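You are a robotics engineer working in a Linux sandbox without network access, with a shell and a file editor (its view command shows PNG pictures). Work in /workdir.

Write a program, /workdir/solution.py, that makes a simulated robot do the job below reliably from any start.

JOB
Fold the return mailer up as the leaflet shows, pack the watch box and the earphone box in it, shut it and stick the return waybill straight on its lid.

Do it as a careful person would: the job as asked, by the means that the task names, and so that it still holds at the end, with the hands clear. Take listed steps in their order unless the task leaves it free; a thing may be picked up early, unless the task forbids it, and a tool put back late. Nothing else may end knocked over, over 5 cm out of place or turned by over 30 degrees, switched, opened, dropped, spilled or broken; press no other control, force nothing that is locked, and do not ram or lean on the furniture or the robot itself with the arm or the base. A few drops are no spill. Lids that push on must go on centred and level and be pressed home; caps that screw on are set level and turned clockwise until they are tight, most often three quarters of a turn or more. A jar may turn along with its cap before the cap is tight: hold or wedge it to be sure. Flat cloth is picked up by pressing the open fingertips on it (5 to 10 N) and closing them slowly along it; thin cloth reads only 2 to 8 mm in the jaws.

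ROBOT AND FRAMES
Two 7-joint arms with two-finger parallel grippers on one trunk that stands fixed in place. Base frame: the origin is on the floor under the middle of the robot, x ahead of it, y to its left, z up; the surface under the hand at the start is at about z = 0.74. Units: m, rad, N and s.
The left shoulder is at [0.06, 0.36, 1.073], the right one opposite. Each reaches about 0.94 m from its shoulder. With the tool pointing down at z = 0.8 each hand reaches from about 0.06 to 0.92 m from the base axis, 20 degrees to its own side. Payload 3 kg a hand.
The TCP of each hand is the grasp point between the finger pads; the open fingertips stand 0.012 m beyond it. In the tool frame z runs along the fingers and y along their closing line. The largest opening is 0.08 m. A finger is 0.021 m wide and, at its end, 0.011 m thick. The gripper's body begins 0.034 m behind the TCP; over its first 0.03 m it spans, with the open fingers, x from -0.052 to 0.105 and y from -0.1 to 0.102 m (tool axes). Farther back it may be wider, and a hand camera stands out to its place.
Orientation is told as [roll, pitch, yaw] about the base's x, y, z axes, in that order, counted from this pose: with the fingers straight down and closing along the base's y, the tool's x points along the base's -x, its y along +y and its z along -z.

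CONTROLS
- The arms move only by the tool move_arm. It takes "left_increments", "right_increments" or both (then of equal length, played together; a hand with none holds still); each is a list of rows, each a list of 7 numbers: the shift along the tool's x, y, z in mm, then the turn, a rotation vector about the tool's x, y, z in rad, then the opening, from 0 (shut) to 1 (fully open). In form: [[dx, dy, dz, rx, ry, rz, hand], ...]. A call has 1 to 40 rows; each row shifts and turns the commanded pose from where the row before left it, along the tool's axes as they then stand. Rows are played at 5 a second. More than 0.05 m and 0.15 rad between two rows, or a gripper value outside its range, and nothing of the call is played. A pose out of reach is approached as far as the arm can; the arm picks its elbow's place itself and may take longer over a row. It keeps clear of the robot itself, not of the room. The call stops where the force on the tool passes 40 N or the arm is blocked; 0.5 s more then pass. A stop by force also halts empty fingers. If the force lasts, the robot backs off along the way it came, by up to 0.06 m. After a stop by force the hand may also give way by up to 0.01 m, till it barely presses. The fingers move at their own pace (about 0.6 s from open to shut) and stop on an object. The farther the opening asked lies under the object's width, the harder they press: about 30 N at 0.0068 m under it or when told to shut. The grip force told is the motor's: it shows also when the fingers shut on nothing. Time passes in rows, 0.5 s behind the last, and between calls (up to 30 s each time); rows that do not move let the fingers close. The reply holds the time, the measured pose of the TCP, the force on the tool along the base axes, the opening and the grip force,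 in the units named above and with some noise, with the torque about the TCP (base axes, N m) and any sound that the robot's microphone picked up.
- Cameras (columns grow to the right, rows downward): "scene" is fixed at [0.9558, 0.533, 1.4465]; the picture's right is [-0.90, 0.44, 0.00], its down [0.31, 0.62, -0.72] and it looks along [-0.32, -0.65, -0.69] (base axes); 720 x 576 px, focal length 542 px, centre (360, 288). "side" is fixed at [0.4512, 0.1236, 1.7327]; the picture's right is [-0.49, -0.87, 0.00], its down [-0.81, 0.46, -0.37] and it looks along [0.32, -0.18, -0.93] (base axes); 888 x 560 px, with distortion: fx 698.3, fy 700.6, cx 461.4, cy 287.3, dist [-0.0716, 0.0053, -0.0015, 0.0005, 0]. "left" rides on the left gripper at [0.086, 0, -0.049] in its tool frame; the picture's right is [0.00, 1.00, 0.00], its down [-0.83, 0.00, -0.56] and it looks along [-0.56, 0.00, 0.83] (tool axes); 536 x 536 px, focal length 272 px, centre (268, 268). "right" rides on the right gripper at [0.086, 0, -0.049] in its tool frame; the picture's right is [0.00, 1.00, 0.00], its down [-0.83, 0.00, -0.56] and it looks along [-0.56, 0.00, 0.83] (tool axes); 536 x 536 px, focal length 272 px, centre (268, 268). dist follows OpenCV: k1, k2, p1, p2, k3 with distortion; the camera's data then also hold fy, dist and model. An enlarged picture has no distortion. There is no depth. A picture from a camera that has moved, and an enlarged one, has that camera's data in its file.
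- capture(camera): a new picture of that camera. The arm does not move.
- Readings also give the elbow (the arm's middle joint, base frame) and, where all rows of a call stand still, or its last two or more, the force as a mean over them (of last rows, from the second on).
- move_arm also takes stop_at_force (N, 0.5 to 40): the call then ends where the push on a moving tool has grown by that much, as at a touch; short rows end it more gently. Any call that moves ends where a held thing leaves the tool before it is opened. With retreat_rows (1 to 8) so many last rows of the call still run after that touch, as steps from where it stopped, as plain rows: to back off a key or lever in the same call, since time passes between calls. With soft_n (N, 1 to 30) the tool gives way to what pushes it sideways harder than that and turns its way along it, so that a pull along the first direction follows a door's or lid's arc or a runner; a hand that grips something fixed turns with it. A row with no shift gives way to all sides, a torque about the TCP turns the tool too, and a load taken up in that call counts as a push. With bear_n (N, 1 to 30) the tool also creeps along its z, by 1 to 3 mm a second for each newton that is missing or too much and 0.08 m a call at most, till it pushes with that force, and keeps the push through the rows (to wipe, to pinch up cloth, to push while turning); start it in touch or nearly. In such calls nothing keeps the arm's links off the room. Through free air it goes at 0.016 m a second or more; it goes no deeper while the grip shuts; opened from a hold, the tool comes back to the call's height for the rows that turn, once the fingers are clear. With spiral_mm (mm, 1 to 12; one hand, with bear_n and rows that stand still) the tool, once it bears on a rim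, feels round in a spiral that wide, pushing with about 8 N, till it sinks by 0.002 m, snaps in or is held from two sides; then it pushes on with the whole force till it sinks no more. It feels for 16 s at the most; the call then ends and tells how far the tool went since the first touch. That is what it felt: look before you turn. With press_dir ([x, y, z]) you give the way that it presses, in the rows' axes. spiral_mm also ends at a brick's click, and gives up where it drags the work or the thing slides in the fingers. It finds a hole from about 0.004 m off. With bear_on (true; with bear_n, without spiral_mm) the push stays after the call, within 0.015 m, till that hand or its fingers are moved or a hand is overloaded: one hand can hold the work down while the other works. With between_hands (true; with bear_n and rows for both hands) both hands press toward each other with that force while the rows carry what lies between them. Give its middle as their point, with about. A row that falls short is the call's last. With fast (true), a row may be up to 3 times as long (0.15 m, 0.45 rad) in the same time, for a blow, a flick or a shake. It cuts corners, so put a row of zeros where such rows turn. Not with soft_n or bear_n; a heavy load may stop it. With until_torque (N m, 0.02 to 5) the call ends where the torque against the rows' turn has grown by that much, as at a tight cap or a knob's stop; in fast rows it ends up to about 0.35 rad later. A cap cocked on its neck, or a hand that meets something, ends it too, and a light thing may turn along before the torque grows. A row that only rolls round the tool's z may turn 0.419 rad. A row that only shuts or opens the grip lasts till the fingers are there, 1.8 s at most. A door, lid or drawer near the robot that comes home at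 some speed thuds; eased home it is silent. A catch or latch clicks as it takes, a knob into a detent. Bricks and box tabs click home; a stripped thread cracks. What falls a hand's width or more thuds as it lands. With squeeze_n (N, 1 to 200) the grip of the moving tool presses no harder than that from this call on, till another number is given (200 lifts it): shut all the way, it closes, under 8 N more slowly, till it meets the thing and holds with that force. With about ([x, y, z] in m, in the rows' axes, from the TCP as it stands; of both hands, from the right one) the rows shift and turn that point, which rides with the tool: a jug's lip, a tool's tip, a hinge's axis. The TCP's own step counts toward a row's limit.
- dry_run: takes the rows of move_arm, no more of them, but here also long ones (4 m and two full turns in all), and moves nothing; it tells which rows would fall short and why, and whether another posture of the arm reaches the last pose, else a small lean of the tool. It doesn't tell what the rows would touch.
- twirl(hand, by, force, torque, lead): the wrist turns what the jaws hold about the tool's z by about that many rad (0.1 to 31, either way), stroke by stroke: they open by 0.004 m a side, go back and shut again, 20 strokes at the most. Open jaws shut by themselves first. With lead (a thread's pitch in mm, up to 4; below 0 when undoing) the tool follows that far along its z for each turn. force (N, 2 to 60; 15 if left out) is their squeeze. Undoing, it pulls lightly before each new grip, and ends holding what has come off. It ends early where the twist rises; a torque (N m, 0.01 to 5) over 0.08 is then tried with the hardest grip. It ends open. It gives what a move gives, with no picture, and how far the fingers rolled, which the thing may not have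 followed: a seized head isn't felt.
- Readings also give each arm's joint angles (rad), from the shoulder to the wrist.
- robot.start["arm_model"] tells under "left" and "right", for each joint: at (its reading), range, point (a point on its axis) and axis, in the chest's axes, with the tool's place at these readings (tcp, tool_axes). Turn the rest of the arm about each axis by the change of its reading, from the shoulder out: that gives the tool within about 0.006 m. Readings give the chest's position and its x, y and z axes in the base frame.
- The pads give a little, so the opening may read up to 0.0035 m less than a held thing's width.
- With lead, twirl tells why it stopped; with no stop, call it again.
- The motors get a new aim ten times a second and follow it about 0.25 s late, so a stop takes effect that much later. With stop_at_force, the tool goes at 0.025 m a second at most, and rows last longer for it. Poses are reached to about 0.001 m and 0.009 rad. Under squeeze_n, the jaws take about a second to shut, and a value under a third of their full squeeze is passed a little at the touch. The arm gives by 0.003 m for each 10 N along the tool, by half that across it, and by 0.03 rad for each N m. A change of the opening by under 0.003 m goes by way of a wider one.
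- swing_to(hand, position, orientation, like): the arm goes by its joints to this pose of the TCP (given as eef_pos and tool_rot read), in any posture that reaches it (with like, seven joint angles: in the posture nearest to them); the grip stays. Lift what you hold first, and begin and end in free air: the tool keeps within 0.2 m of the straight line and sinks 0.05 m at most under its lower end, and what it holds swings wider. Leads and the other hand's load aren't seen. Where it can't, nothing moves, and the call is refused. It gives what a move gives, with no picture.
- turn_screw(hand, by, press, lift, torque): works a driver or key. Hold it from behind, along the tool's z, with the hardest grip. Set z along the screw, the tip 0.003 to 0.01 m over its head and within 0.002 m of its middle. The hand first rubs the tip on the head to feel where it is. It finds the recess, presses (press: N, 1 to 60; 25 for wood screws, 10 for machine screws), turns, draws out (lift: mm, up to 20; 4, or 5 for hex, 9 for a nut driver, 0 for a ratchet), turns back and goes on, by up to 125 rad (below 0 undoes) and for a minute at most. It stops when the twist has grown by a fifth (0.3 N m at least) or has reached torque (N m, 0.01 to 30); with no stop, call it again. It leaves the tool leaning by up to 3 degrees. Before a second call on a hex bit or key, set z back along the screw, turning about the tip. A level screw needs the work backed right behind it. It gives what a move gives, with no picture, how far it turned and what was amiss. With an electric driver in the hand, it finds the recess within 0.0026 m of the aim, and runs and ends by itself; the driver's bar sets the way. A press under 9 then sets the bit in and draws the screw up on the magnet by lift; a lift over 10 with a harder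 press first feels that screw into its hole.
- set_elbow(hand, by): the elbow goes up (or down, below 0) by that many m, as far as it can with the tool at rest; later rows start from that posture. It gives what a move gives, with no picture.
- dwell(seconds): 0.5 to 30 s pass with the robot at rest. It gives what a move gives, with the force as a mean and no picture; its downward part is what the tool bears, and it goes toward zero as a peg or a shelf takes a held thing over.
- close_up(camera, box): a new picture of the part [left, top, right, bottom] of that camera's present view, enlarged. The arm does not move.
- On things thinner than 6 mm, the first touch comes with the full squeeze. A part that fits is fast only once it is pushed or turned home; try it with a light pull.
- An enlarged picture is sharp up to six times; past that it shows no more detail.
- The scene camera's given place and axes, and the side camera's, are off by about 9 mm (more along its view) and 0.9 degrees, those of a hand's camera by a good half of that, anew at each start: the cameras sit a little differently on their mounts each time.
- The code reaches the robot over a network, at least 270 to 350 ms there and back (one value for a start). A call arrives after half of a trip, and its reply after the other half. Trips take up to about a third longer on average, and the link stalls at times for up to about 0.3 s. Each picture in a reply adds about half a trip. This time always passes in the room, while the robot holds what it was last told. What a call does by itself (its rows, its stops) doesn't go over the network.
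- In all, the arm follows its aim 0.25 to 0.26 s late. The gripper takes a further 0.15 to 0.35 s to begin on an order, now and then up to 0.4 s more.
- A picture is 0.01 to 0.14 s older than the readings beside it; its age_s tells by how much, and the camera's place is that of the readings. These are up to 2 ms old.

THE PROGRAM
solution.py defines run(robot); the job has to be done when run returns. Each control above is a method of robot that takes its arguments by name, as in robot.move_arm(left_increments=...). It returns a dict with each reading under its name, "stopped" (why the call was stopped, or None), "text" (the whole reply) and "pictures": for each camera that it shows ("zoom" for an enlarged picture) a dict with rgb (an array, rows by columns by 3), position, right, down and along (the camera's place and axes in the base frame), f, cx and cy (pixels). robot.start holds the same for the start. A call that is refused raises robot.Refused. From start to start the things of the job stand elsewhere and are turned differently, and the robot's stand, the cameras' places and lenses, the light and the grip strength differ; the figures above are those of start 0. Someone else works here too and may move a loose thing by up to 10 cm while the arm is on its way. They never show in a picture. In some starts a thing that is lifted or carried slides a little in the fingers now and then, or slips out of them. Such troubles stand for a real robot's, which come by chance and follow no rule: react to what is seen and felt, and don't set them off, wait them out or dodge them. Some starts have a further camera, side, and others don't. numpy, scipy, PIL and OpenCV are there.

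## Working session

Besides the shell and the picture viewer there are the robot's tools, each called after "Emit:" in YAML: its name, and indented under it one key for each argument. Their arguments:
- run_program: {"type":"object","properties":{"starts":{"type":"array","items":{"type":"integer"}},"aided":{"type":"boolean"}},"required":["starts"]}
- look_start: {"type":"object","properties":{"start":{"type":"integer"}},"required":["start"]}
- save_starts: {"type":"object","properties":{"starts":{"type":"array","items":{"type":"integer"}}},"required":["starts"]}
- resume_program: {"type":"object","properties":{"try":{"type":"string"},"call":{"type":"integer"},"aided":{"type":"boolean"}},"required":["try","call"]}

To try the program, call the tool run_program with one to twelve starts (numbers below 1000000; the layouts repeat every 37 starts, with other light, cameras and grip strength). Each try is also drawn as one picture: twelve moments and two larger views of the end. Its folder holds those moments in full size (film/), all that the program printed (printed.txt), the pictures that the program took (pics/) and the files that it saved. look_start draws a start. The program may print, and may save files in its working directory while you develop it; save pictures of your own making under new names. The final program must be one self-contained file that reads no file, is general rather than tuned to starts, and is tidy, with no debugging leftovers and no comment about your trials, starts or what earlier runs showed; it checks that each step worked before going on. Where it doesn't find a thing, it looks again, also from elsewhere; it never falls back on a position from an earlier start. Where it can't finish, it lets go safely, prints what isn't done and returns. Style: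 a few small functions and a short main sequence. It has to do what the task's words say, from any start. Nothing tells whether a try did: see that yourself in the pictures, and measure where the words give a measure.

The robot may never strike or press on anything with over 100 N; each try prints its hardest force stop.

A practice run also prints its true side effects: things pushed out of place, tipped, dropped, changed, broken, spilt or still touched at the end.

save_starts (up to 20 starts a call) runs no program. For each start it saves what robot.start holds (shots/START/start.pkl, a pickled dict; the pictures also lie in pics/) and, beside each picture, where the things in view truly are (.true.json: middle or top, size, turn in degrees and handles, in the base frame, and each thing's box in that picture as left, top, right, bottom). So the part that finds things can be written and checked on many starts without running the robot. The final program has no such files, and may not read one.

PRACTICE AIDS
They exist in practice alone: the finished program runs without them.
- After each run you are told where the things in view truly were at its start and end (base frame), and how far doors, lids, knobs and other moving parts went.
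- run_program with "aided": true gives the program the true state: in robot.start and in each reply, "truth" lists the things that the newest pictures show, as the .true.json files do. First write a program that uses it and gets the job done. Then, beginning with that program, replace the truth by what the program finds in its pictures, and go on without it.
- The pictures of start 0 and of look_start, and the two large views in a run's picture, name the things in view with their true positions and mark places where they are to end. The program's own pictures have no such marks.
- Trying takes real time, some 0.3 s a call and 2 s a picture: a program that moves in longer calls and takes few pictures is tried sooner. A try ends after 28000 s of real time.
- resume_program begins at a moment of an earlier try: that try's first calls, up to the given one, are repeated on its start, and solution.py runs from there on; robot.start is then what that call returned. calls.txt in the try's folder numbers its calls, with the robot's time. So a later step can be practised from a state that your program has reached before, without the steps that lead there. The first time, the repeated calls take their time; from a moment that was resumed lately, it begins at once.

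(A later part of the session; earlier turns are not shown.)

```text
truly, at the end (base frame, m): return mailer middle [0.504, -0.107, 0.741], turned -90.0 degrees; return waybill middle [0.505, -0.107, 0.804], turned -90.0 degrees; label feeder middle [0.57, -0.499, 0.777], turned -99.0 degrees; return mailer left wall top middle [0.504, -0.007, 0.805], turned to 78.9 degrees (shut 90.0, open 0.0); return mailer right wall top middle [0.505, -0.207, 0.805], turned to 83.1 degrees (shut 90.0, open 0.0); return mailer left outer wall middle [0.504, -0.003, 0.773], turned to 89.7 degrees (shut 90.0, open 0.0); return mailer right outer wall middle [0.505, -0.21, 0.773], turned to 89.6 degrees (shut 90.0, open 0.0); return mailer left inner wall middle [0.504, -0.01, 0.775], turned to 100.3 degrees (shut 90.0, open 0.0); return mailer right inner wall middle [0.505, -0.203, 0.774], turned to 96.2 degrees (shut 90.0, open 0.0); lock lead middle [0.518, -0.634, 0.743]; return mailer lid middle [0.505, -0.107, 0.802], turned to 91.5 degrees (shut 90.0, open 0.0); barrel plug middle [0.634, -0.706, 0.746], turned -90.0 degrees; return mailer back wall middle [0.566, -0.106, 0.773], turned to 90.7 degrees (shut 90.0, open 0.0); lock lead middle [0.518, -0.73, 0.743]; return mailer tuck flap middle [0.446, -0.107, 0.772], turned to 88.0 degrees (shut 90.0, open 0.0); return mailer front wall middle [0.44, -0.107, 0.773], turned to 84.3 degrees (shut 90.0, open 0.0)
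truly, parts that move: return mailer right front ear turns from 90 (shut) to 0 (open) degrees: -0 at the start, -0 to 89.6 on the way, 89.5 at the end; return mailer left lid wing turns from 90 (shut) to 0 (open) degrees: 0 at the start, -1.2 to 172 on the way, 102.6 at the end; return mailer front wall turns from 90 (shut) to 0 (open) degrees: 0 at the start, 0 to 88.9 on the way, 84.3 at the end; return mailer right outer wall turns from 90 (shut) to 0 (open) degrees: 0 at the start, 0 to 89.9 on the way, 89.6 at the end; return mailer right wall top turns from 90 (shut) to 0 (open) degrees: 0 at the start, 0 to 96.2 on the way, 83.1 at the end; return mailer right inner wall turns from 90 (shut) to 0 (open) degrees: 0 at the start, 0 to 109.4 on the way, 96.2 at the end; return mailer left back ear turns from 90 (shut) to 0 (open) degrees: 0 at the start, -16.7 to 146.9 on the way, 89.5 at the end; return mailer tuck flap turns from 90 (shut) to 0 (open) degrees: -0 at the start, -0 to 113.1 on the way, 88 at the end

start 34: the program ran to its end; ended at 1326 s after 558 calls; force stops 1, the hardest at 44 N; side effects: none; picture: runs/070_start34/film.png
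truly, at the start (base frame, m): return mailer middle [0.414, -0.026, 0.741], turned -120.0 degrees; watch box middle [0.412, 0.25, 0.749], turned 174.0 degrees; return mailer inside top [0.418, -0.028, 0.743], turned -120.0 degrees; earphone box middle [0.7, 0.208, 0.749], turned -99.0 degrees; return waybill middle [0.403, -0.361, 0.815], turned -100.0 degrees; return mailer left inner wall middle [0.517, 0.15, 0.741], turned to 0.0 degrees (shut 90.0, open 0.0); return mailer left wall top middle [0.5, 0.12, 0.741], turned to 0.0 degrees (shut 90.0, open 0.0); return mailer left outer wall middle [0.482, 0.09, 0.741], turned to 0.0 degrees (shut 90.0, open 0.0); return mailer left front ear middle [0.399, 0.13, 0.741], turned to -0.0 degrees (shut 90.0, open 0.0); return mailer left back ear middle [0.557, 0.038, 0.741], turned to 0.0 degrees (shut 90.0, open 0.0); return mailer left lid wing middle [0.633, -0.02, 0.741], turned to 0.0 degrees (shut 90.0, open 0.0); return mailer front wall middle [0.334, 0.02, 0.741], turned to 0.0 degrees (shut 90.0, open 0.0); return mailer back wall middle [0.495, -0.073, 0.741], turned to -0.0 degrees (shut 90.0, open 0.0); label feeder middle [0.434, -0.366, 0.777], turned -100.0 degrees; return mailer right lid wing middle [0.517, -0.219, 0.741], turned to 0.0 degrees (shut 90.0, open 0.0); return mailer tuck flap middle [0.65, -0.163, 0.741], turned to -0.0 degrees (shut 90.0, open 0.0)
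truly, at the end (base frame, m): return mailer middle [0.496, -0.056, 0.741], turned -89.0 degrees; watch box middle [0.488, -0.059, 0.77], turned 92.0 degrees; return mailer inside top [0.5, -0.056, 0.743], turned -89.0 degrees; earphone box middle [0.504, -0.054, 0.752], turned 1.0 degrees; return waybill middle [0.403, -0.361, 0.815], turned -100.0 degrees; return mailer left lid wing middle [0.562, 0.06, 0.865], turned to 4.3 degrees (shut 90.0, open 0.0); return mailer right lid wing middle [0.566, -0.171, 0.865], turned to -1.0 degrees (shut 90.0, open 0.0); label feeder middle [0.434, -0.366, 0.777], turned -100.0 degrees; return mailer left wall top middle [0.495, 0.044, 0.805], turned to 80.9 degrees (shut 90.0, open 0.0); return mailer right wall top middle [0.497, -0.156, 0.805], turned to 88.8 degrees (shut 90.0, open 0.0); return mailer left back ear middle [0.532, 0.045, 0.774], turned to 89.5 degrees (shut 90.0, open 0.0); return mailer right back ear middle [0.534, -0.156, 0.774], turned to 89.5 degrees (shut 90.0, open 0.0); return mailer left outer wall middle [0.495, 0.048, 0.773], turned to 89.6 degrees (shut 90.0, open 0.0); return mailer right outer wall middle [0.497, -0.16, 0.773], turned to 89.5 degrees (shut 90.0, open 0.0); return mailer tuck flap middle [0.545, -0.055, 0.943], turned to 47.0 degrees (shut 90.0, open 0.0); return mailer left inner wall middle [0.495, 0.04, 0.775], turned to 98.4 degrees (shut 90.0, open 0.0)
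truly, parts that move: return mailer left inner wall turns from 90 (shut) to 0 (open) degrees: 0 at the start, 0 to 104 on the way, 98.4 at the end; return mailer left wall top turns from 90 (shut) to 0 (open) degrees: 0 at the start, -0.4 to 99 on the way, 80.9 at the end; return mailer left outer wall turns from 90 (shut) to 0 (open) degrees: 0 at the start, -0.4 to 90.4 on the way, 89.6 at the end; return mailer left front ear turns from 90 (shut) to 0 (open) degrees: -0 at the start, -0.8 to 90 on the way, 89.5 at the end; return mailer left back ear turns from 90 (shut) to 0 (open) degrees: 0 at the start, -25 to 151.8 on the way, 89.5 at the end; return mailer left lid wing turns from 90 (shut) to 0 (open) degrees: 0 at the start, 0 to 5.5 on the way, 4.3 at the end; return mailer front wall turns from 90 (shut) to 0 (open) degrees: 0 at the start, 0 to 88.9 on the way, 88.3 at the end; return mailer back wall turns from 90 (shut) to 0 (open) degrees: -0 at the start, -0 to 146.6 on the way, 84.4 at the end
TROUBLE 1124s #466 stopped in row 31 (right hand): the arm was blocked (hand on something outside); the commanded pose is now the measured one ['fold_
TROUBLE 1178s #491 stopped in row 31 (right hand): the arm was blocked (hand on something outside); the commanded pose is now the measured one ['fold_
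TROUBLE 1236s #519 stopped in row 31 (right hand): the arm was blocked (hand on something outside); the commanded pose is now the measured one ['fold_
TROUBLE 1292s #546 stopped in row 31 (right hand): the arm was blocked (hand on something outside); the commanded pose is now the measured one ['fold_
Not done: folding the right wing, folding the left wing, shutting the lid, laying the waybill on the lid, pressing the waybill on
```

```bash
cd /workdir; ls; wc -l src/*; ls runs | tail -15
```

```text
bak
dev
mk
pics
runs
shots
solution.py
src
start0
   94 src/a_base.py
  273 src/b_robot.py
  318 src/c_see.py
  188 src/d_job.py
  243 src/e_fold.py
  218 src/f_shut.py
   53 src/m.py
  107 src/z_dev.py
 1494 total
067_start9
068_start0
069_start0
070_start0
070_start1
070_start11
070_start12
070_start2
070_start20
070_start21
070_start3
070_start31
070_start34
070_start35
070_start6
```

```bash
cd /workdir; cat src/a_base.py src/b_robot.py
```

```text
import re
from contextlib import suppress
from functools import partial
from itertools import accumulate, product

import cv2
import numpy as np
from scipy.spatial.distance import cdist
from scipy.spatial.transform import Rotation

# Lengths are in mm and angles in degrees unless a name says otherwise.
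TABLE = 740.0
LEFT, RIGHT = -1, 1
NAME = {LEFT: 'left', RIGHT: 'right'}
DOWN = np.diag([-1.0, 1.0, -1.0])
X, Y, Z = np.eye(3)
REST = (0.2, -0.1, -0.1, 2.3, 0.2, 0.9, -1.0)
POSE = {'x': 10, 'y': 10, 'yaw': 6}
FEEDER = 75
DEPTH = 470
SLOPE = 55
VANTAGES = ((40, 320, 270, 90, -12), (20, 170, 360, 180, 8), (130, 250, 340, 130, -5))
HAND_OUTLINE = np.array([*product((-22, 22), (-100, -50, 50, 100), [-34]), *product([105], (-25, 25), [-40]), (0, -50, 12), (0, 50, 12)])
SIDE_ROOM = np.array([(130, 150), (170, 100), (170, 170), (215, 185), (250, 80), (265, 155), (315, 130), (365, 100), (372, 40), (380, -20), (362, -105), (310, -140), (255, -170), (200, -205)])


class Trouble(Exception):
    """A step did not work out."""


def cos(angle):
    return np.cos(np.radians(angle))


def sin(angle):
    return np.sin(np.radians(angle))


def wrap(angle):
    return (angle + 180) % 360 - 180


def turn(axis, angle):
    return cv2.Rodrigues(np.asarray(axis, float) * np.radians(angle))[0]


def rotvec(matrix):
    return Rotation.from_matrix(matrix).as_rotvec()


def hand(azimuth, lean=0, tilt=0):
    """Tool axes: camera toward the azimuth, wrist leaning away from it and tilted along the jaws."""
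    return turn(Z, azimuth + 180) @ DOWN @ turn(Y, lean) @ turn(X, tilt)


class Frame:
    """A place on the table. With side LEFT, poses written for the right hand come out mirrored."""

    def __init__(self, x, y, yaw, side=RIGHT, z=TABLE, pitch=0):
        self.x, self.y, self.yaw, self.side, self.pitch = x, y, yaw, side, pitch
        self.origin, self.axes = np.array([x, y, z]), turn(Z, yaw) @ turn(X, pitch)

    def on(self, side):
        return self.moved((0, 0, 0), 0, side)

    def moved(self, local, pitch=0, side=None):
        x, y, z = self.point(local)
        return Frame(x, y, self.yaw, side or self.side, z, self.pitch + pitch)

    def point(self, local):
        return self.origin + (np.asarray(local, float) * [self.side, 1, 1]) @ self.axes.T

    def local(self, point):
        return (np.asarray(point, float) - self.origin) @ self.axes * [self.side, 1, 1]

    def pose(self, local, axes, gap=0, spot=(0, 0, 12), rows=None):
        """The waypoint that puts a spot of the tool at a local point, with the jaws a gap apart."""
        tcp = np.asarray(local, float) - axes @ spot
        axes = np.diag([self.side, 1, 1]) @ axes @ np.diag([1, self.side, 1])
        return self.point(tcp), self.axes @ axes, gap, rows


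def shift(first, second):
    """How far apart two places are, counting a degree as 2 mm."""
    return np.hypot(first.x - second.x, first.y - second.y) + 2 * abs(wrap(first.yaw - second.yaw))


def raised(waypoint, by, rows=None):
    return waypoint[0] + by * Z, waypoint[1], waypoint[2], rows


def stay(rows, gap=None):
    return None, None, gap, rows


class Arm:
    """Kinematics of one arm, with balls (x, y, z, radius) that cover its links and the room they need."""
    HAND = np.array([(0, y, -55, 22) for y in range(-80, 81, 20)] + [(0, y, -78, 28) for y in range(-75, 76, 25)]
                    + [(0, 0, -z, r) for z, r in ((125, 47), (160, 50), (200, 56), (245, 58))] + [(0, -62, -125, 42), (0, 62, -125, 42)]
                    + [(-38, 0, -52, 18), (-38, 0, -75, 18), (92, 0, -57, 22), (70, 0, -72, 9), (50, 0, -86, 9)], float)
    FINGERS = np.array([(0, way * y, z, r) for way in (-1, 1) for y, z, r in ((5, 4, 8), (13, -14, 9), (17, -27, 11))], float)
    FOREARM = np.array([(0, -5, 65), (0, 55, 65), (15, 78, 55), (55, 94, 48), (95, 94, 46), (135, 82, 44), (175, 55, 53), (215, 15, 68), (260, 0, 68)])

    def __init__(self, start, side):
        model, chest = start['arm_model'][NAME[side]], np.array(start['chest axes'])
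        origin = np.array(start['chest position']) * 1000
        self.side, self.zero, self.limits = side, np.array(model['at']), np.array(model['range'])
        self.points = np.array(model['point']) @ chest * 1000 + origin
        self.axes = np.array(model['axis']) @ chest
        self.axes /= np.linalg.norm(self.axes, axis=1, keepdims=True)
        self.tcp = np.array(model['tcp']) @ chest * 1000 + origin
        self.tool = Rotation.from_matrix((np.array(model['tool_axes']) @ chest).T).as_matrix()
        self.twists = np.zeros((7, 4, 4))
        self.twists[:, :3] = np.concatenate([np.cross(np.eye(3), self.axes[:, None]), np.cross(self.points, self.axes)[..., None]], axis=2)

    def forward(self, joints):
        """The TCP, the tool's axes, and a point on each joint's axis with that axis."""
        change = (joints - self.zero)[:, None, None]
        moves = np.array(list(accumulate(np.eye(4) + np.sin(change) * self.twists + (1 - np.cos(change)) * self.twists @ self.twists, np.matmul)))
        spins, shifts = moves[:, :3, :3], moves[:, :3, 3]
        return spins[6] @ self.tcp + shifts[6], spins[6] @ self.tool, (spins @ self.points[..., None])[..., 0] + shifts, (spins @ self.axes[..., None])[..., 0]

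    def linearise(self, joints):
        tcp, tool, points, hinges = self.forward(joints)
        (a, b, c), (x, y, z) = hinges.T, (tcp - points).T / 1000
        return tcp, tool, np.array([b * z - c * y, c * x - a * z, a * y - b * x, 0.3 * a, 0.3 * b, 0.3 * c])

    def solve(self, joints, position, axes, rounds=5):
        """The nearest joint angles for a pose, and by how much they miss it."""
        for _ in range(rounds):
            tcp, tool, jacobian = self.linearise(joints)
            error = np.r_[(position - tcp) / 1000, 0.3 * cv2.Rodrigues(axes @ tool.T)[0].ravel()]
            if np.linalg.norm(error) < 3e-4:
                break
            change = jacobian.T @ np.linalg.solve(jacobian @ jacobian.T + 1e-4 * np.eye(6), error)
            joints = np.clip(joints + change * min(1, 0.3 / abs(change).max()), *self.limits.T)
        return joints, 1000 * np.linalg.norm(error)

    def outward(self, position):
        return (position - self.points[1]) * (1, 1, 0)

    def room(self, joints):
        return np.minimum(joints - self.limits[:, 0], self.limits[:, 1] - joints).min()

    def follow(self, joints, samples):
        """The largest miss along a path, how easy the path is (1 at best) and the arm's balls at each row."""
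        miss, ease, balls = 0, 1, []
        for position, axes, gap in samples:
            before, (joints, error) = joints, self.solve(joints, position, axes)
            balls.append(self.balls(joints, gap))
            elbow, miss = balls[-1][-1], max(miss, error)
            ease = min(ease, self.room(joints) / 0.2, (joints[5] + 0.05) / 0.35, (2.1 - abs(joints[[0, 2]]).max()) / 0.5, 1.5 - error / 4,
                       (0.75 - abs(joints - before).max()) / 0.4, (-self.side * elbow[1] - 130) / 90, (elbow[2] - TABLE - 330) / 100)
        return miss, ease, balls

    def sound(self, joints):
        elbow = self.forward(joints)[2][3]
        return self.room(joints) > 0.05 and abs(joints[0]) < 1.8 and elbow[2] > TABLE + 330 and elbow[1] * self.side < -130

    def postures(self, position, axes):
        """Quite different postures that reach the same pose."""
        seeds = product((-1, 0, 1), (-2.2, -1, 1, 2.2), (-2.5, -0.8, 0.9))
        found = [self.solve(np.array([a, -0.2, -a, 2.3, b, 0.9, c]), position, axes, 40) for a, b, c in seeds]
        return [posture for posture, error in found if error < 1 and self.sound(posture)]

    def swivels(self, joints):
        """Chains of postures that swing the elbow while the hand stays where it is."""
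        (position, axes, jacobian), chains = self.linearise(joints), []
        for way in np.outer((-1, 1), np.linalg.svd(jacobian)[2][-1]):
            chain = [joints]
            for _ in range(7):
                free = np.linalg.svd(self.linearise(chain[-1])[2])[2][-1]
                way = free * np.sign(free @ way)
                posture, error = self.solve(chain[-1] + 0.5 * way, position, axes, 10)
                if error > 1 or not self.sound(posture):
                    break
                chain = chain + [posture]
                chains.append(chain)
        return chains

    def balls(self, joints, gap):
        tcp, tool, points, hinges = self.forward(joints)
        local = np.vstack([self.HAND, self.FINGERS + np.sign(self.FINGERS) * (0, gap / 2, 0, 0)])
        wrist, forearm = points[5], hinges[4] * np.sign(hinges[4] @ (points[5] - points[3]))
        centres = np.vstack([tcp + local[:, :3] @ tool.T, wrist + self.FOREARM[:, :2] @ (-forearm, hinges[5] * self.side),
                             (wrist + tcp - 207 * tool[:, 2]) / 2, points[2], points[3]])
        return np.column_stack([centres, np.concatenate([local[:, 3], self.FOREARM[:, 2], (58, 75, 85)])])


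def clearance(first, second):
    """The least distance between the arms, given the balls of each at every row."""
    pairs = [(first[min(row, len(first) - 1)], second[min(row, len(second) - 1)]) for row in range(max(len(first), len(second)))]
    return min((cdist(a[:, :3], b[:, :3]) - a[:, 3:] - b[:, 3]).min() for a, b in pairs)


class Bot:
    """Moves the hands through waypoints (position, axes, gap, rows) given in the base frame."""

    def __init__(self, robot):
        self.robot, self.last, self.clicks = robot, robot.start, 0
        self.arm = {side: Arm(robot.start, side) for side in NAME}
        self.aim = {side: self.pose(side) for side in NAME}
        self.gap = {side: min(80, self.width(side)) for side in NAME}

    def call(self, control, **arguments):
        """Use one of the robot's controls, and count the clicks that it has heard."""
        reply = getattr(self.robot, control)(**arguments)
        self.clicks += reply['text'].count('click')
        return reply

    def read(self, side, key):
        return np.array(self.last[f'{NAME[side]}_{key}'])

    def pose(self, side):
        return self.read(side, 'eef_pos') * 1000, Rotation.from_euler('xyz', self.read(side, 'tool_rot')).as_matrix() @ DOWN

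    def width(self, side):
        return float(self.read(side, 'grip_width')) * 1000

    def force(self, side):
        mean = f'{NAME[side]}_mean force' in self.last
        return self.read(side, 'mean force' if mean else 'contact_force')

    def samples(self, side, waypoints, step=45, spin=0.14, start=None):
        """One (position, axes, gap) for each row."""
        (position, axes), gap, out = start or self.aim[side], self.gap[side], []
        for to, to_axes, to_gap, rows in waypoints:
            shift = np.zeros(3) if to is None else to - position
            twist = np.zeros(3) if to_axes is None else rotvec(axes.T @ to_axes)
            widen = 0 if to_gap is None else to_gap - gap
            rows = max(rows or 1, int(np.ceil(max(np.linalg.norm(shift) / (48 if rows else step), np.linalg.norm(twist) / spin))))
            for part in np.arange(1, rows + 1) / rows:
                out.append((position + shift * part, axes @ cv2.Rodrigues(twist * part)[0], gap + widen * (part if to is not None else 1)))
            position, axes, gap = out[-1]
        return out

    def follow(self, side, samples, joints=None):
        joints = self.read(side, 'joint angles') if joints is None else joints
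        return self.arm[side].follow(joints, samples or [(*self.pose(side), self.gap[side])])

    def rehearse(self, plan):
        """The largest miss, the ease and the least clearance between the arms."""
        misses, eases, balls = zip(*(self.follow(side, plan.get(side)) for side in NAME))
        return max(misses), min(ease for side, ease in zip(NAME, eases) if side in plan), clearance(*balls)

    def move(self, paths, step=45, spin=0.14, **options):
        plan = {side: self.samples(side, path, step, spin) for side, path in paths.items()}
        miss, _, clear = self.rehearse(plan)
        if miss > 8 or clear < -5:
            raise Trouble('the arms cannot make this move')
        length = max(map(len, plan.values()))
        for first in range(0, length, 40):
            rows = {}
            for side, samples in plan.items():
                rows[NAME[side] + '_increments'] = []
                for row in range(first, min(first + 40, length)):
                    (position, axes), (to, to_axes, gap) = self.aim[side], samples[min(row, len(samples) - 1)]
                    change = np.r_[(to - position) @ axes, rotvec(axes.T @ to_axes), np.clip(gap / 80, 0, 1)]
                    rows[NAME[side] + '_increments'].append(change.round(7).tolist())
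                    self.aim[side], self.gap[side] = (to, to_axes), gap
            self.last = self.call('move_arm', **rows, **options)
            if self.last['stopped']:
                self.aim = {side: self.pose(side) for side in NAME}
                lost = re.search(r'row (\d+) \((\w+) hand\): the held thing left', self.last['stopped'])
                if not lost or self.gap[LEFT if lost[2] == NAME[LEFT] else RIGHT] < 5:
                    raise Trouble(self.last['stopped'])
                row = first + int(lost[1]) - 1
                rest = {side: [(*sample, 1) for sample in samples[min(row, len(samples) - 1):]] for side, samples in plan.items()}
                return self.move(rest, **options)
        for side in plan:
            if np.linalg.norm(self.pose(side)[0] - self.aim[side][0]) > 14 + 0.35 * np.linalg.norm(self.force(side)):
                self.aim[side] = self.pose(side)
                raise Trouble('an arm fell short')

    def route(self, side, path, height):
        """Waypoints up to a height, across and down to the path's start, turning the way that suits the wrist."""
        (position, axes), (to, to_axes, gap, _) = self.aim[side], path[0]
        start, end = (np.r_[p[:2], max(p[2], TABLE + height)] for p in (position, to))
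        headings = [np.degrees(np.arctan2(m[1, 0] + m[0, 1], m[0, 0] - m[1, 1])) for m in (axes, to_axes)]
        leans = [rotvec(hand(heading).T @ m) for heading, m in zip(headings, (axes, to_axes))]
        shortest, ways = wrap(headings[1] - headings[0]), []
        for by in [shortest] + [shortest - 360 * np.sign(shortest)] * int(abs(shortest) > 20):
            rows = int(np.ceil(max(np.linalg.norm(end - start) / 45, np.hypot(np.radians(by), np.linalg.norm(leans[1] - leans[0])) / 0.125, 1)))
            across = [(start + (end - start) * part, hand(headings[0] + by * part) @ cv2.Rodrigues(leans[0] + (leans[1] - leans[0]) * part)[0], gap, None)
                      for part in np.arange(1, rows + 1) / rows]
            way = [(start, axes, None, None)] + across + path[:1]
            ways.append((self.follow(side, self.samples(side, way + path[1:]))[1], way))
            if ways[-1][0] > 0:
                break
        return max(ways, key=lambda way: way[0])[1]

    def arrange(self, paths, enough=0.9):
        """Swing the elbows, with the hands at rest, into postures that suit the paths; tells how well they do."""
        plan = {side: self.samples(side, path) for side, path in paths.items()}
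        _, ease, clear = self.rehearse(plan)
        if ease > enough and clear > 15 + 35 * enough:
            return enough
        options = []
        for side in NAME:
            joints = self.read(side, 'joint angles')
            chains = [[joints]] + (self.arm[side].swivels(joints) if side in plan else [])
            options.append([(chain, *self.follow(side, plan.get(side), chain[-1])[1:]) for chain in chains])

        def merit(pair):
            chains, eases, balls = zip(*pair)
            worst = min((clearance(*balls) - 15) / 35, *(ease for side, ease in zip(NAME, eases) if side in plan))
            return worst + 0.1 * sum(eases) - 0.02 * sum(map(len, chains))
        for side, (chain, _, _) in zip(NAME, max(product(*options), key=merit)):
            all(self.swing(side, posture) for posture in chain[1:])
        _, ease, clear = self.rehearse(plan)
        return min(ease, (clear - 15) / 35)

    def swing(self, side, posture, pose=None):
        """Change the posture by a joint move; tells whether the arm found a way."""
        position, axes = pose or self.aim[side]
        posture = self.arm[side].solve(np.array(posture, float), position, axes, 30)[0]
        try:
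            self.last = self.call('swing_to', hand=NAME[side], position=(position / 1000).tolist(), like=posture.tolist(),
                                  orientation=Rotation.from_matrix(axes @ DOWN).as_euler('xyz').tolist())
        except self.robot.Refused:
            return False
        self.aim[side] = self.pose(side) if self.last['stopped'] else (position, axes)
        return not self.last['stopped']

    def best_posture(self, side, path):
        """The merit of the posture from which a path is easiest, and that posture, high over the path's start."""
        over = np.r_[path[0][0][:2], max(path[0][0][2], TABLE + 260)], path[0][1]
        samples, other, options = self.samples(side, path, start=over), self.follow(-side, None)[2], [(-9, REST, over)]
        for posture in self.arm[side].postures(*over):
            _, ease, balls = self.follow(side, samples, posture)
            options.append((min(ease, (clearance(balls, other) - 15) / 35) - 0.02 * abs(posture - REST).sum(), posture, over))
        return max(options, key=lambda option: option[0])

    def leap(self, side, path):
        """Get to a path's start by a joint move where the wrist cannot turn there in its stride."""
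        position, axes = self.aim[side]
        self.move({side: [(np.r_[position[:2], max(position[2], TABLE + 260)], axes, path[0][2], None)]})
        if not self.swing(side, *self.best_posture(side, path)[1:]):
            raise Trouble('the arm finds no way')
        self.move({side: path[:1]})

    def go(self, paths, height=170):
        """Travel over everything to the starts of the paths; one hand waits for the other where they would meet."""
        routes = {side: self.route(side, path, height) for side, path in paths.items()}
        orders = [routes] + [{**routes, side: [stay(len(self.samples(-side, routes[-side])))] + routes[side]}
                             for side in routes if -side in routes]
        clearances = []
        for order in orders:
            clearances.append(self.rehearse({side: self.samples(side, path) for side, path in order.items()})[2])
            if clearances[-1] > 40:
                break
        order = orders[np.argmax(clearances)]
        if self.arrange(order, 0.4) > -0.3:
            self.move(order)
        else:
            for side, path in paths.items():
                self.leap(side, path)
        if self.arrange(paths) < -0.3 and len(paths) == 1:
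            self.leap(*paths, *paths.values())

    def visit(self, side, path, height=170, **options):
        self.go({side: path}, height)
        self.move({side: path[1:]}, **options)

    def wait(self, seconds):
        self.last = self.call('dwell', seconds=seconds)
```

```bash
cd /workdir; cat src/d_job.py src/m.py
```

```text
class Job:
    """What is known of the things, the frame by which a hand holds the mailer, and the way to put back what a hand carries."""

    def __init__(self, robot):
        self.bot = Bot(robot)
        self.eyes = Eyes(self.bot)
        self.mailer = Mailer('mailer', ('card', 'table'))
        self.waybill = Thing('waybill', ('white', 'dark', 'table'), (60, 102, 0), z=FEEDER)
        self.boxes = [Thing('earphone box', ('white', 'table'), (85, 52, 18)), Thing('watch box', ('blue', 'table'), (125, 50, 19))]
        self.edge, self.left_edge, self.held, self.load = None, None, None, {}


def park(job, vantage=VANTAGES[0]):
    """Take the free hands to where their cameras see the mailer."""
    bot, frame, (ahead, out, height, azimuth, lean) = job.bot, job.mailer.frame, vantage
    poses = {side: (np.array([np.clip(frame.x + ahead, 520, 640), frame.y - side * out, TABLE + height]), hand(-side * azimuth, lean), 80, None)
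             for side in NAME if side not in job.load and not (job.held and job.held.side == side)}
    paths = {side: [pose] for side, pose in poses.items() if np.linalg.norm(pose[0] - bot.aim[side][0]) > 25}
    if paths:
        bot.go(paths, 270)
    for side in paths:
        rest = bot.arm[side].solve(np.array(REST), *bot.aim[side], 30)[0]
        if abs(bot.read(side, 'joint angles') - rest).max() > 0.6:
            bot.swing(side, rest)


def find(job, thing, folds=()):
    """Where a thing is now; if it doesn't show, look from elsewhere."""
    for vantage in VANTAGES:
        park(job, vantage)
        job.eyes.look()
        if job.eyes.track(thing, folds):
            return thing.frame
    raise Trouble(f'the {thing.name} is nowhere to be seen')


def approach(job, thing, paths, height):
    """Go to the starts of the paths and make sure that the thing is still where they expect it."""
    job.bot.go(paths, height)
    if job.eyes.moved(thing):
        raise Trouble(f'the {thing.name} has been moved')


def bring(job, side, plan, height):
    """Take a load to the start of a path that is planned on the mailer, and follow the mailer if it gets moved."""
    for _ in range(3):
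        path = plan(find(job, job.mailer))
        job.bot.go({side: path}, height)
        if not job.eyes.moved(job.mailer):
            return path
    raise Trouble('the mailer does not stay in place')


def survey(job):
    """Find the blank, calibrate the cameras on it, then find the table's edges and the other things."""
    eyes, mailer, looks = job.eyes, job.mailer, []
    mailer.state = Match(eyes.views, mailer).search((560, 0), (240, 330), np.arange(-180, 180, 10), 15)
    for vantage in VANTAGES[1::-1]:
        park(job, vantage)
        looks.append(eyes.look())
    if not eyes.track(mailer) or not eyes.calibrate(looks, mailer):
        raise Trouble('the blank does not show in one place')
    job.edge = table_edge(eyes.near(), Frame(700, mailer.frame.y - 100, 0))[0]
    job.left_edge = table_edge(eyes.near(), Frame(job.edge + 200, mailer.frame.y + 150, -90))[1]
    for thing in job.boxes + [job.waybill]:
        thing.farthest = job.edge + DEPTH - 30
        thing.state.update(Match(sum(looks, []), thing).search((640, mailer.frame.y), (320, 560), np.arange(-180, 0, 15)))
        find(job, thing)


def beyond_back(job, points):
    """How far some points reach into the back of the table, where the leaflet leans."""
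    return (points[..., 0] - 0.3 * (points[..., 2] - TABLE)).max(-1) - job.edge - DEPTH


def crowding(job, points):
    """A cost for each set of points, by how near it comes to the feeder, the boxes and the back of the table."""
    feeder = Thing('feeder', (), (120, 150, FEEDER))
    feeder.put(job.waybill.frame.moved((0, 20, 0)))
    cost = 5 * (20 - feeder.distance(points)).clip(0) + 5 * beyond_back(job, points).clip(0)
    return cost + sum((12 - box.distance(points)).clip(0) for box in job.boxes if not box.state.get('z'))


def awkwardness(job, side, waypoint):
    """A cost for a hand's pose low over the table, by what it comes near, the robot included, and by the arm's reach."""
    position, axes, _, _ = waypoint
    reach, outline = np.linalg.norm(job.bot.arm[side].outward(position)), position + HAND_OUTLINE @ axes.T
    return 5 * crowding(job, outline) + 8 * max(205 - outline[:, 0].min(), 0) + 20 * max(reach - 750, 0) + 8 * max(330 - reach, 0)


def shoving(job, points):
    """A cost for each set of points, by how near to the table's left edge it would push the boxes."""
    cost = 0
    for box in job.boxes:
        low, high = box.solids()[0].min(0), box.solids()[0].max(0)
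        abreast = (points[..., 0] > low[0] - 8) & (points[..., 0] < high[0] + 8) & (points[..., 2] < high[2] + 3)
        room = np.inf if box.state.get('z') else max(job.left_edge - box.frame.y - 40, 0)
        cost = cost + 60 * ((points[..., 1] - low[1]) * abreast - room).max(-1).clip(0)
    return cost


def find_way(job, x, span, room=((0, 0),)):
    """The least crowded way for the mailer to a square place at x, with y in a span and some room about it."""
    start, outline = find(job, job.mailer), job.mailer.outline()
    for thing in job.boxes + [job.waybill]:
        job.eyes.track(thing)
    grid = np.array([(x + ahead, y, TABLE) for ahead in range(-90, 201, 10) for y in range(-240, 241, 10) if x + ahead > job.edge + 50])
    twist = wrap(-90 - start.yaw)
    yaws = start.yaw + np.linspace(0, twist, 7 + int(abs(twist) / 12))[1:]
    costs, steps, choices = cdist([start.origin], grid, 'sqeuclidean') / 300, cdist(grid, grid, 'sqeuclidean') / 300, []
    for yaw in yaws:
        choices.append(costs.argmin(0))
        points = grid[:, None] + outline @ turn(Z, yaw).T
        total = costs.min(0) + crowding(job, points) + shoving(job, points) + (grid[:, 0] + 170 * abs(cos(yaw)) - 740).clip(0)
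        costs = total[:, None] + steps
    total += crowding(job, grid[:, None] + slab(room, 0, 0) @ turn(Z, -90).T)
    total += 30 * (abs(grid[:, 0] - x) + abs(grid[:, 1] - grid[:, 1].clip(*span))) + 40 * ((grid[:, 1] - np.mean(span)) / np.ptp(span)) ** 2
    cells = [total.argmin()]
    for choice in choices[:0:-1]:
        cells.insert(0, choice[cells[0]])
    return [start] + [Frame(*grid[cell, :2], yaw) for cell, yaw in zip(cells, yaws)]


def nearer_hand(frame):
    return LEFT if frame.y > 0 else RIGHT


def hold_front(frame, angle, lift=0, rows=None, gap=0, tool=None):
    """The pose whose jaws lie about the front wall when that stands at an angle."""
    point = [82, -61.5 - 51 * cos(angle), 1.5 + 51 * sin(angle) + lift]
    return frame.pose(point, turn(X, 90 - (tool or angle)) @ hand(0, -12), gap, (0, 0, 0), rows)


def hold(job, side, ahead=(), inset=0):
    """Have the front wall in a hand's jaws. It is taken anew if it has shifted in them, or if the arm's posture doesn't suit the path ahead."""
    bot = job.bot
    if job.held and (job.held.side != side or bot.follow(side, bot.samples(side, ahead))[1] < 0.1
                     or shift(job.held, find(job, job.mailer).on(side).moved((-inset, 0, 0))) > 10):
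        let_go(job)
    if not job.held:
        frame, angle = find(job, job.mailer).on(side).moved((-inset, 0, 0)), job.mailer.state['front']
        steep = np.clip(angle + 14, 62, 89)
        around = hold_front(frame, angle, -1, 5, 60, steep)
        over = raised(around, 45)
        path = [(over[0] - 45 * frame.axes[:, 1], *over[1:]), over, around, hold_front(frame, angle, -1, 2, 30, steep),
                hold_front(frame, steep, rows=4), stay(3), hold_front(frame, 89, 1, 4), hold_front(frame, 89)]
        approach(job, job.mailer, {side: path + list(ahead)}, 150)
        bot.move({side: path})
        job.held, job.mailer.state['front'] = frame, 89
    if not 1.2 < bot.width(side) < 5:
        raise Trouble('the front wall is not in the jaws')


def carry(job, side, way, ahead=(), angle=89):
    """Draw the mailer by its front wall along a way, unless it is about at the way's end."""
    path = [hold_front(place.on(side), angle, 2) for place in way[1:]] + [hold_front(way[-1].on(side), angle)]
    if shift(way[0], way[-1]) > 16 or angle != 89:
        hold(job, side, path + list(ahead))
        job.bot.move({side: path}, step=18)
        job.held, job.mailer.state['front'] = way[-1].on(side), angle
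        job.mailer.put(job.held)


def let_go(job):
    if job.held:
        side, job.held = job.held.side, None
        position = job.bot.aim[side][0]
        job.bot.move({side: [stay(3, 50), (position + 35 * Z, None, None, None), (position + 60 * Z - 45 * X, None, None, None)]})


def back_off(job):
    """Put down what the hands carry, open them, and draw each back along its fingers and away from the other."""
    bot, held, job.held = job.bot, job.held, None
    for side in (-held.side, held.side) if held else NAME:
        with suppress(Trouble):
            if held and side == held.side and bot.width(side) > 1.2:
                bot.move({side: [hold_front(held, 80, 3)]}, step=15)
            if side in job.load:
                bot.visit(side, job.load.pop(side), 110)
        position, axes = bot.aim[side]
        back = position - 80 * axes[:, 2]
        back[0] = max(back[0], min(position[0] + 70, 380))
        with suppress(Trouble):
            if position[2] < TABLE + 255:
                path = [stay(3, min(80, bot.width(side) + 25)), (back, None, None, 6), (back + (10, -50 * side, 20), None, None, 3)]
                bot.move({side: path})


def folded(folds, share=0.75):
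    """A check that the pictures show some folds near the angles at which they should rest."""
    def check(job):
        find(job, job.mailer, folds)
        return all(job.mailer.state[fold] > share * angle for fold, angle in folds.items() if angle)
    return check


def steps(job):
    """Each step of the job as its name, its action and the check that it has worked."""
    yield 'finding the things', survey, None
    yield 'raising the front wall', raise_front_wall, folded({'front': 46})
    yield 'creasing the back wall', raise_back_wall, folded({'back': 32})
    yield 'raising the back wall', overbend_back_wall, folded({'back': 80, 'lid': 0})
    for side, name in NAME.items():
        yield f'folding the {name} ears', partial(fold_ears, side=side), folded({('front ear', side): 80, ('back ear', side): 80})
        yield f'raising the {name} wall', partial(raise_side_wall, side=side), folded({('outer', side): 42}, 0.6)
        yield f'locking the {name} wall', partial(roll_side_wall, side=side), partial(locked, side=side)
    for box in job.boxes:
        yield f'packing the {box.name}', partial(pack, box=box), partial(packed, box=box)
    yield 'folding the tuck flap', fold_tuck, folded({'tuck': 47})
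    for side in (RIGHT, LEFT):
        yield f'folding the {NAME[side]} wing', partial(fold_wing, side=side), folded({('wing', side): 100})
    yield 'shutting the lid', shut_lid, folded({'lid': 90, 'tuck': 88}, 0.9)
    yield 'laying the waybill on the lid', stick_waybill, None
    yield 'pressing the waybill on', press_waybill, stuck


def attempt(job, action, check):
    for _ in range(4):
        try:
            action(job)
            if not check or check(job):
                return True
        except Trouble as trouble:
            REPORT(job, trouble)
            back_off(job)
    return False


def run(robot):
    job = Job(robot)
    todo = DEV_START(job, list(steps(job)))
    while todo and DEV_STEP(job, todo[0][0]) and attempt(job, *todo[0][1:]):
        todo.pop(0)
    back_off(job)
    with suppress(Trouble):
        park(job)
    if todo:
        print('Not done:', ', '.join(name for name, _, _ in todo))
    DEV_END(job)
```

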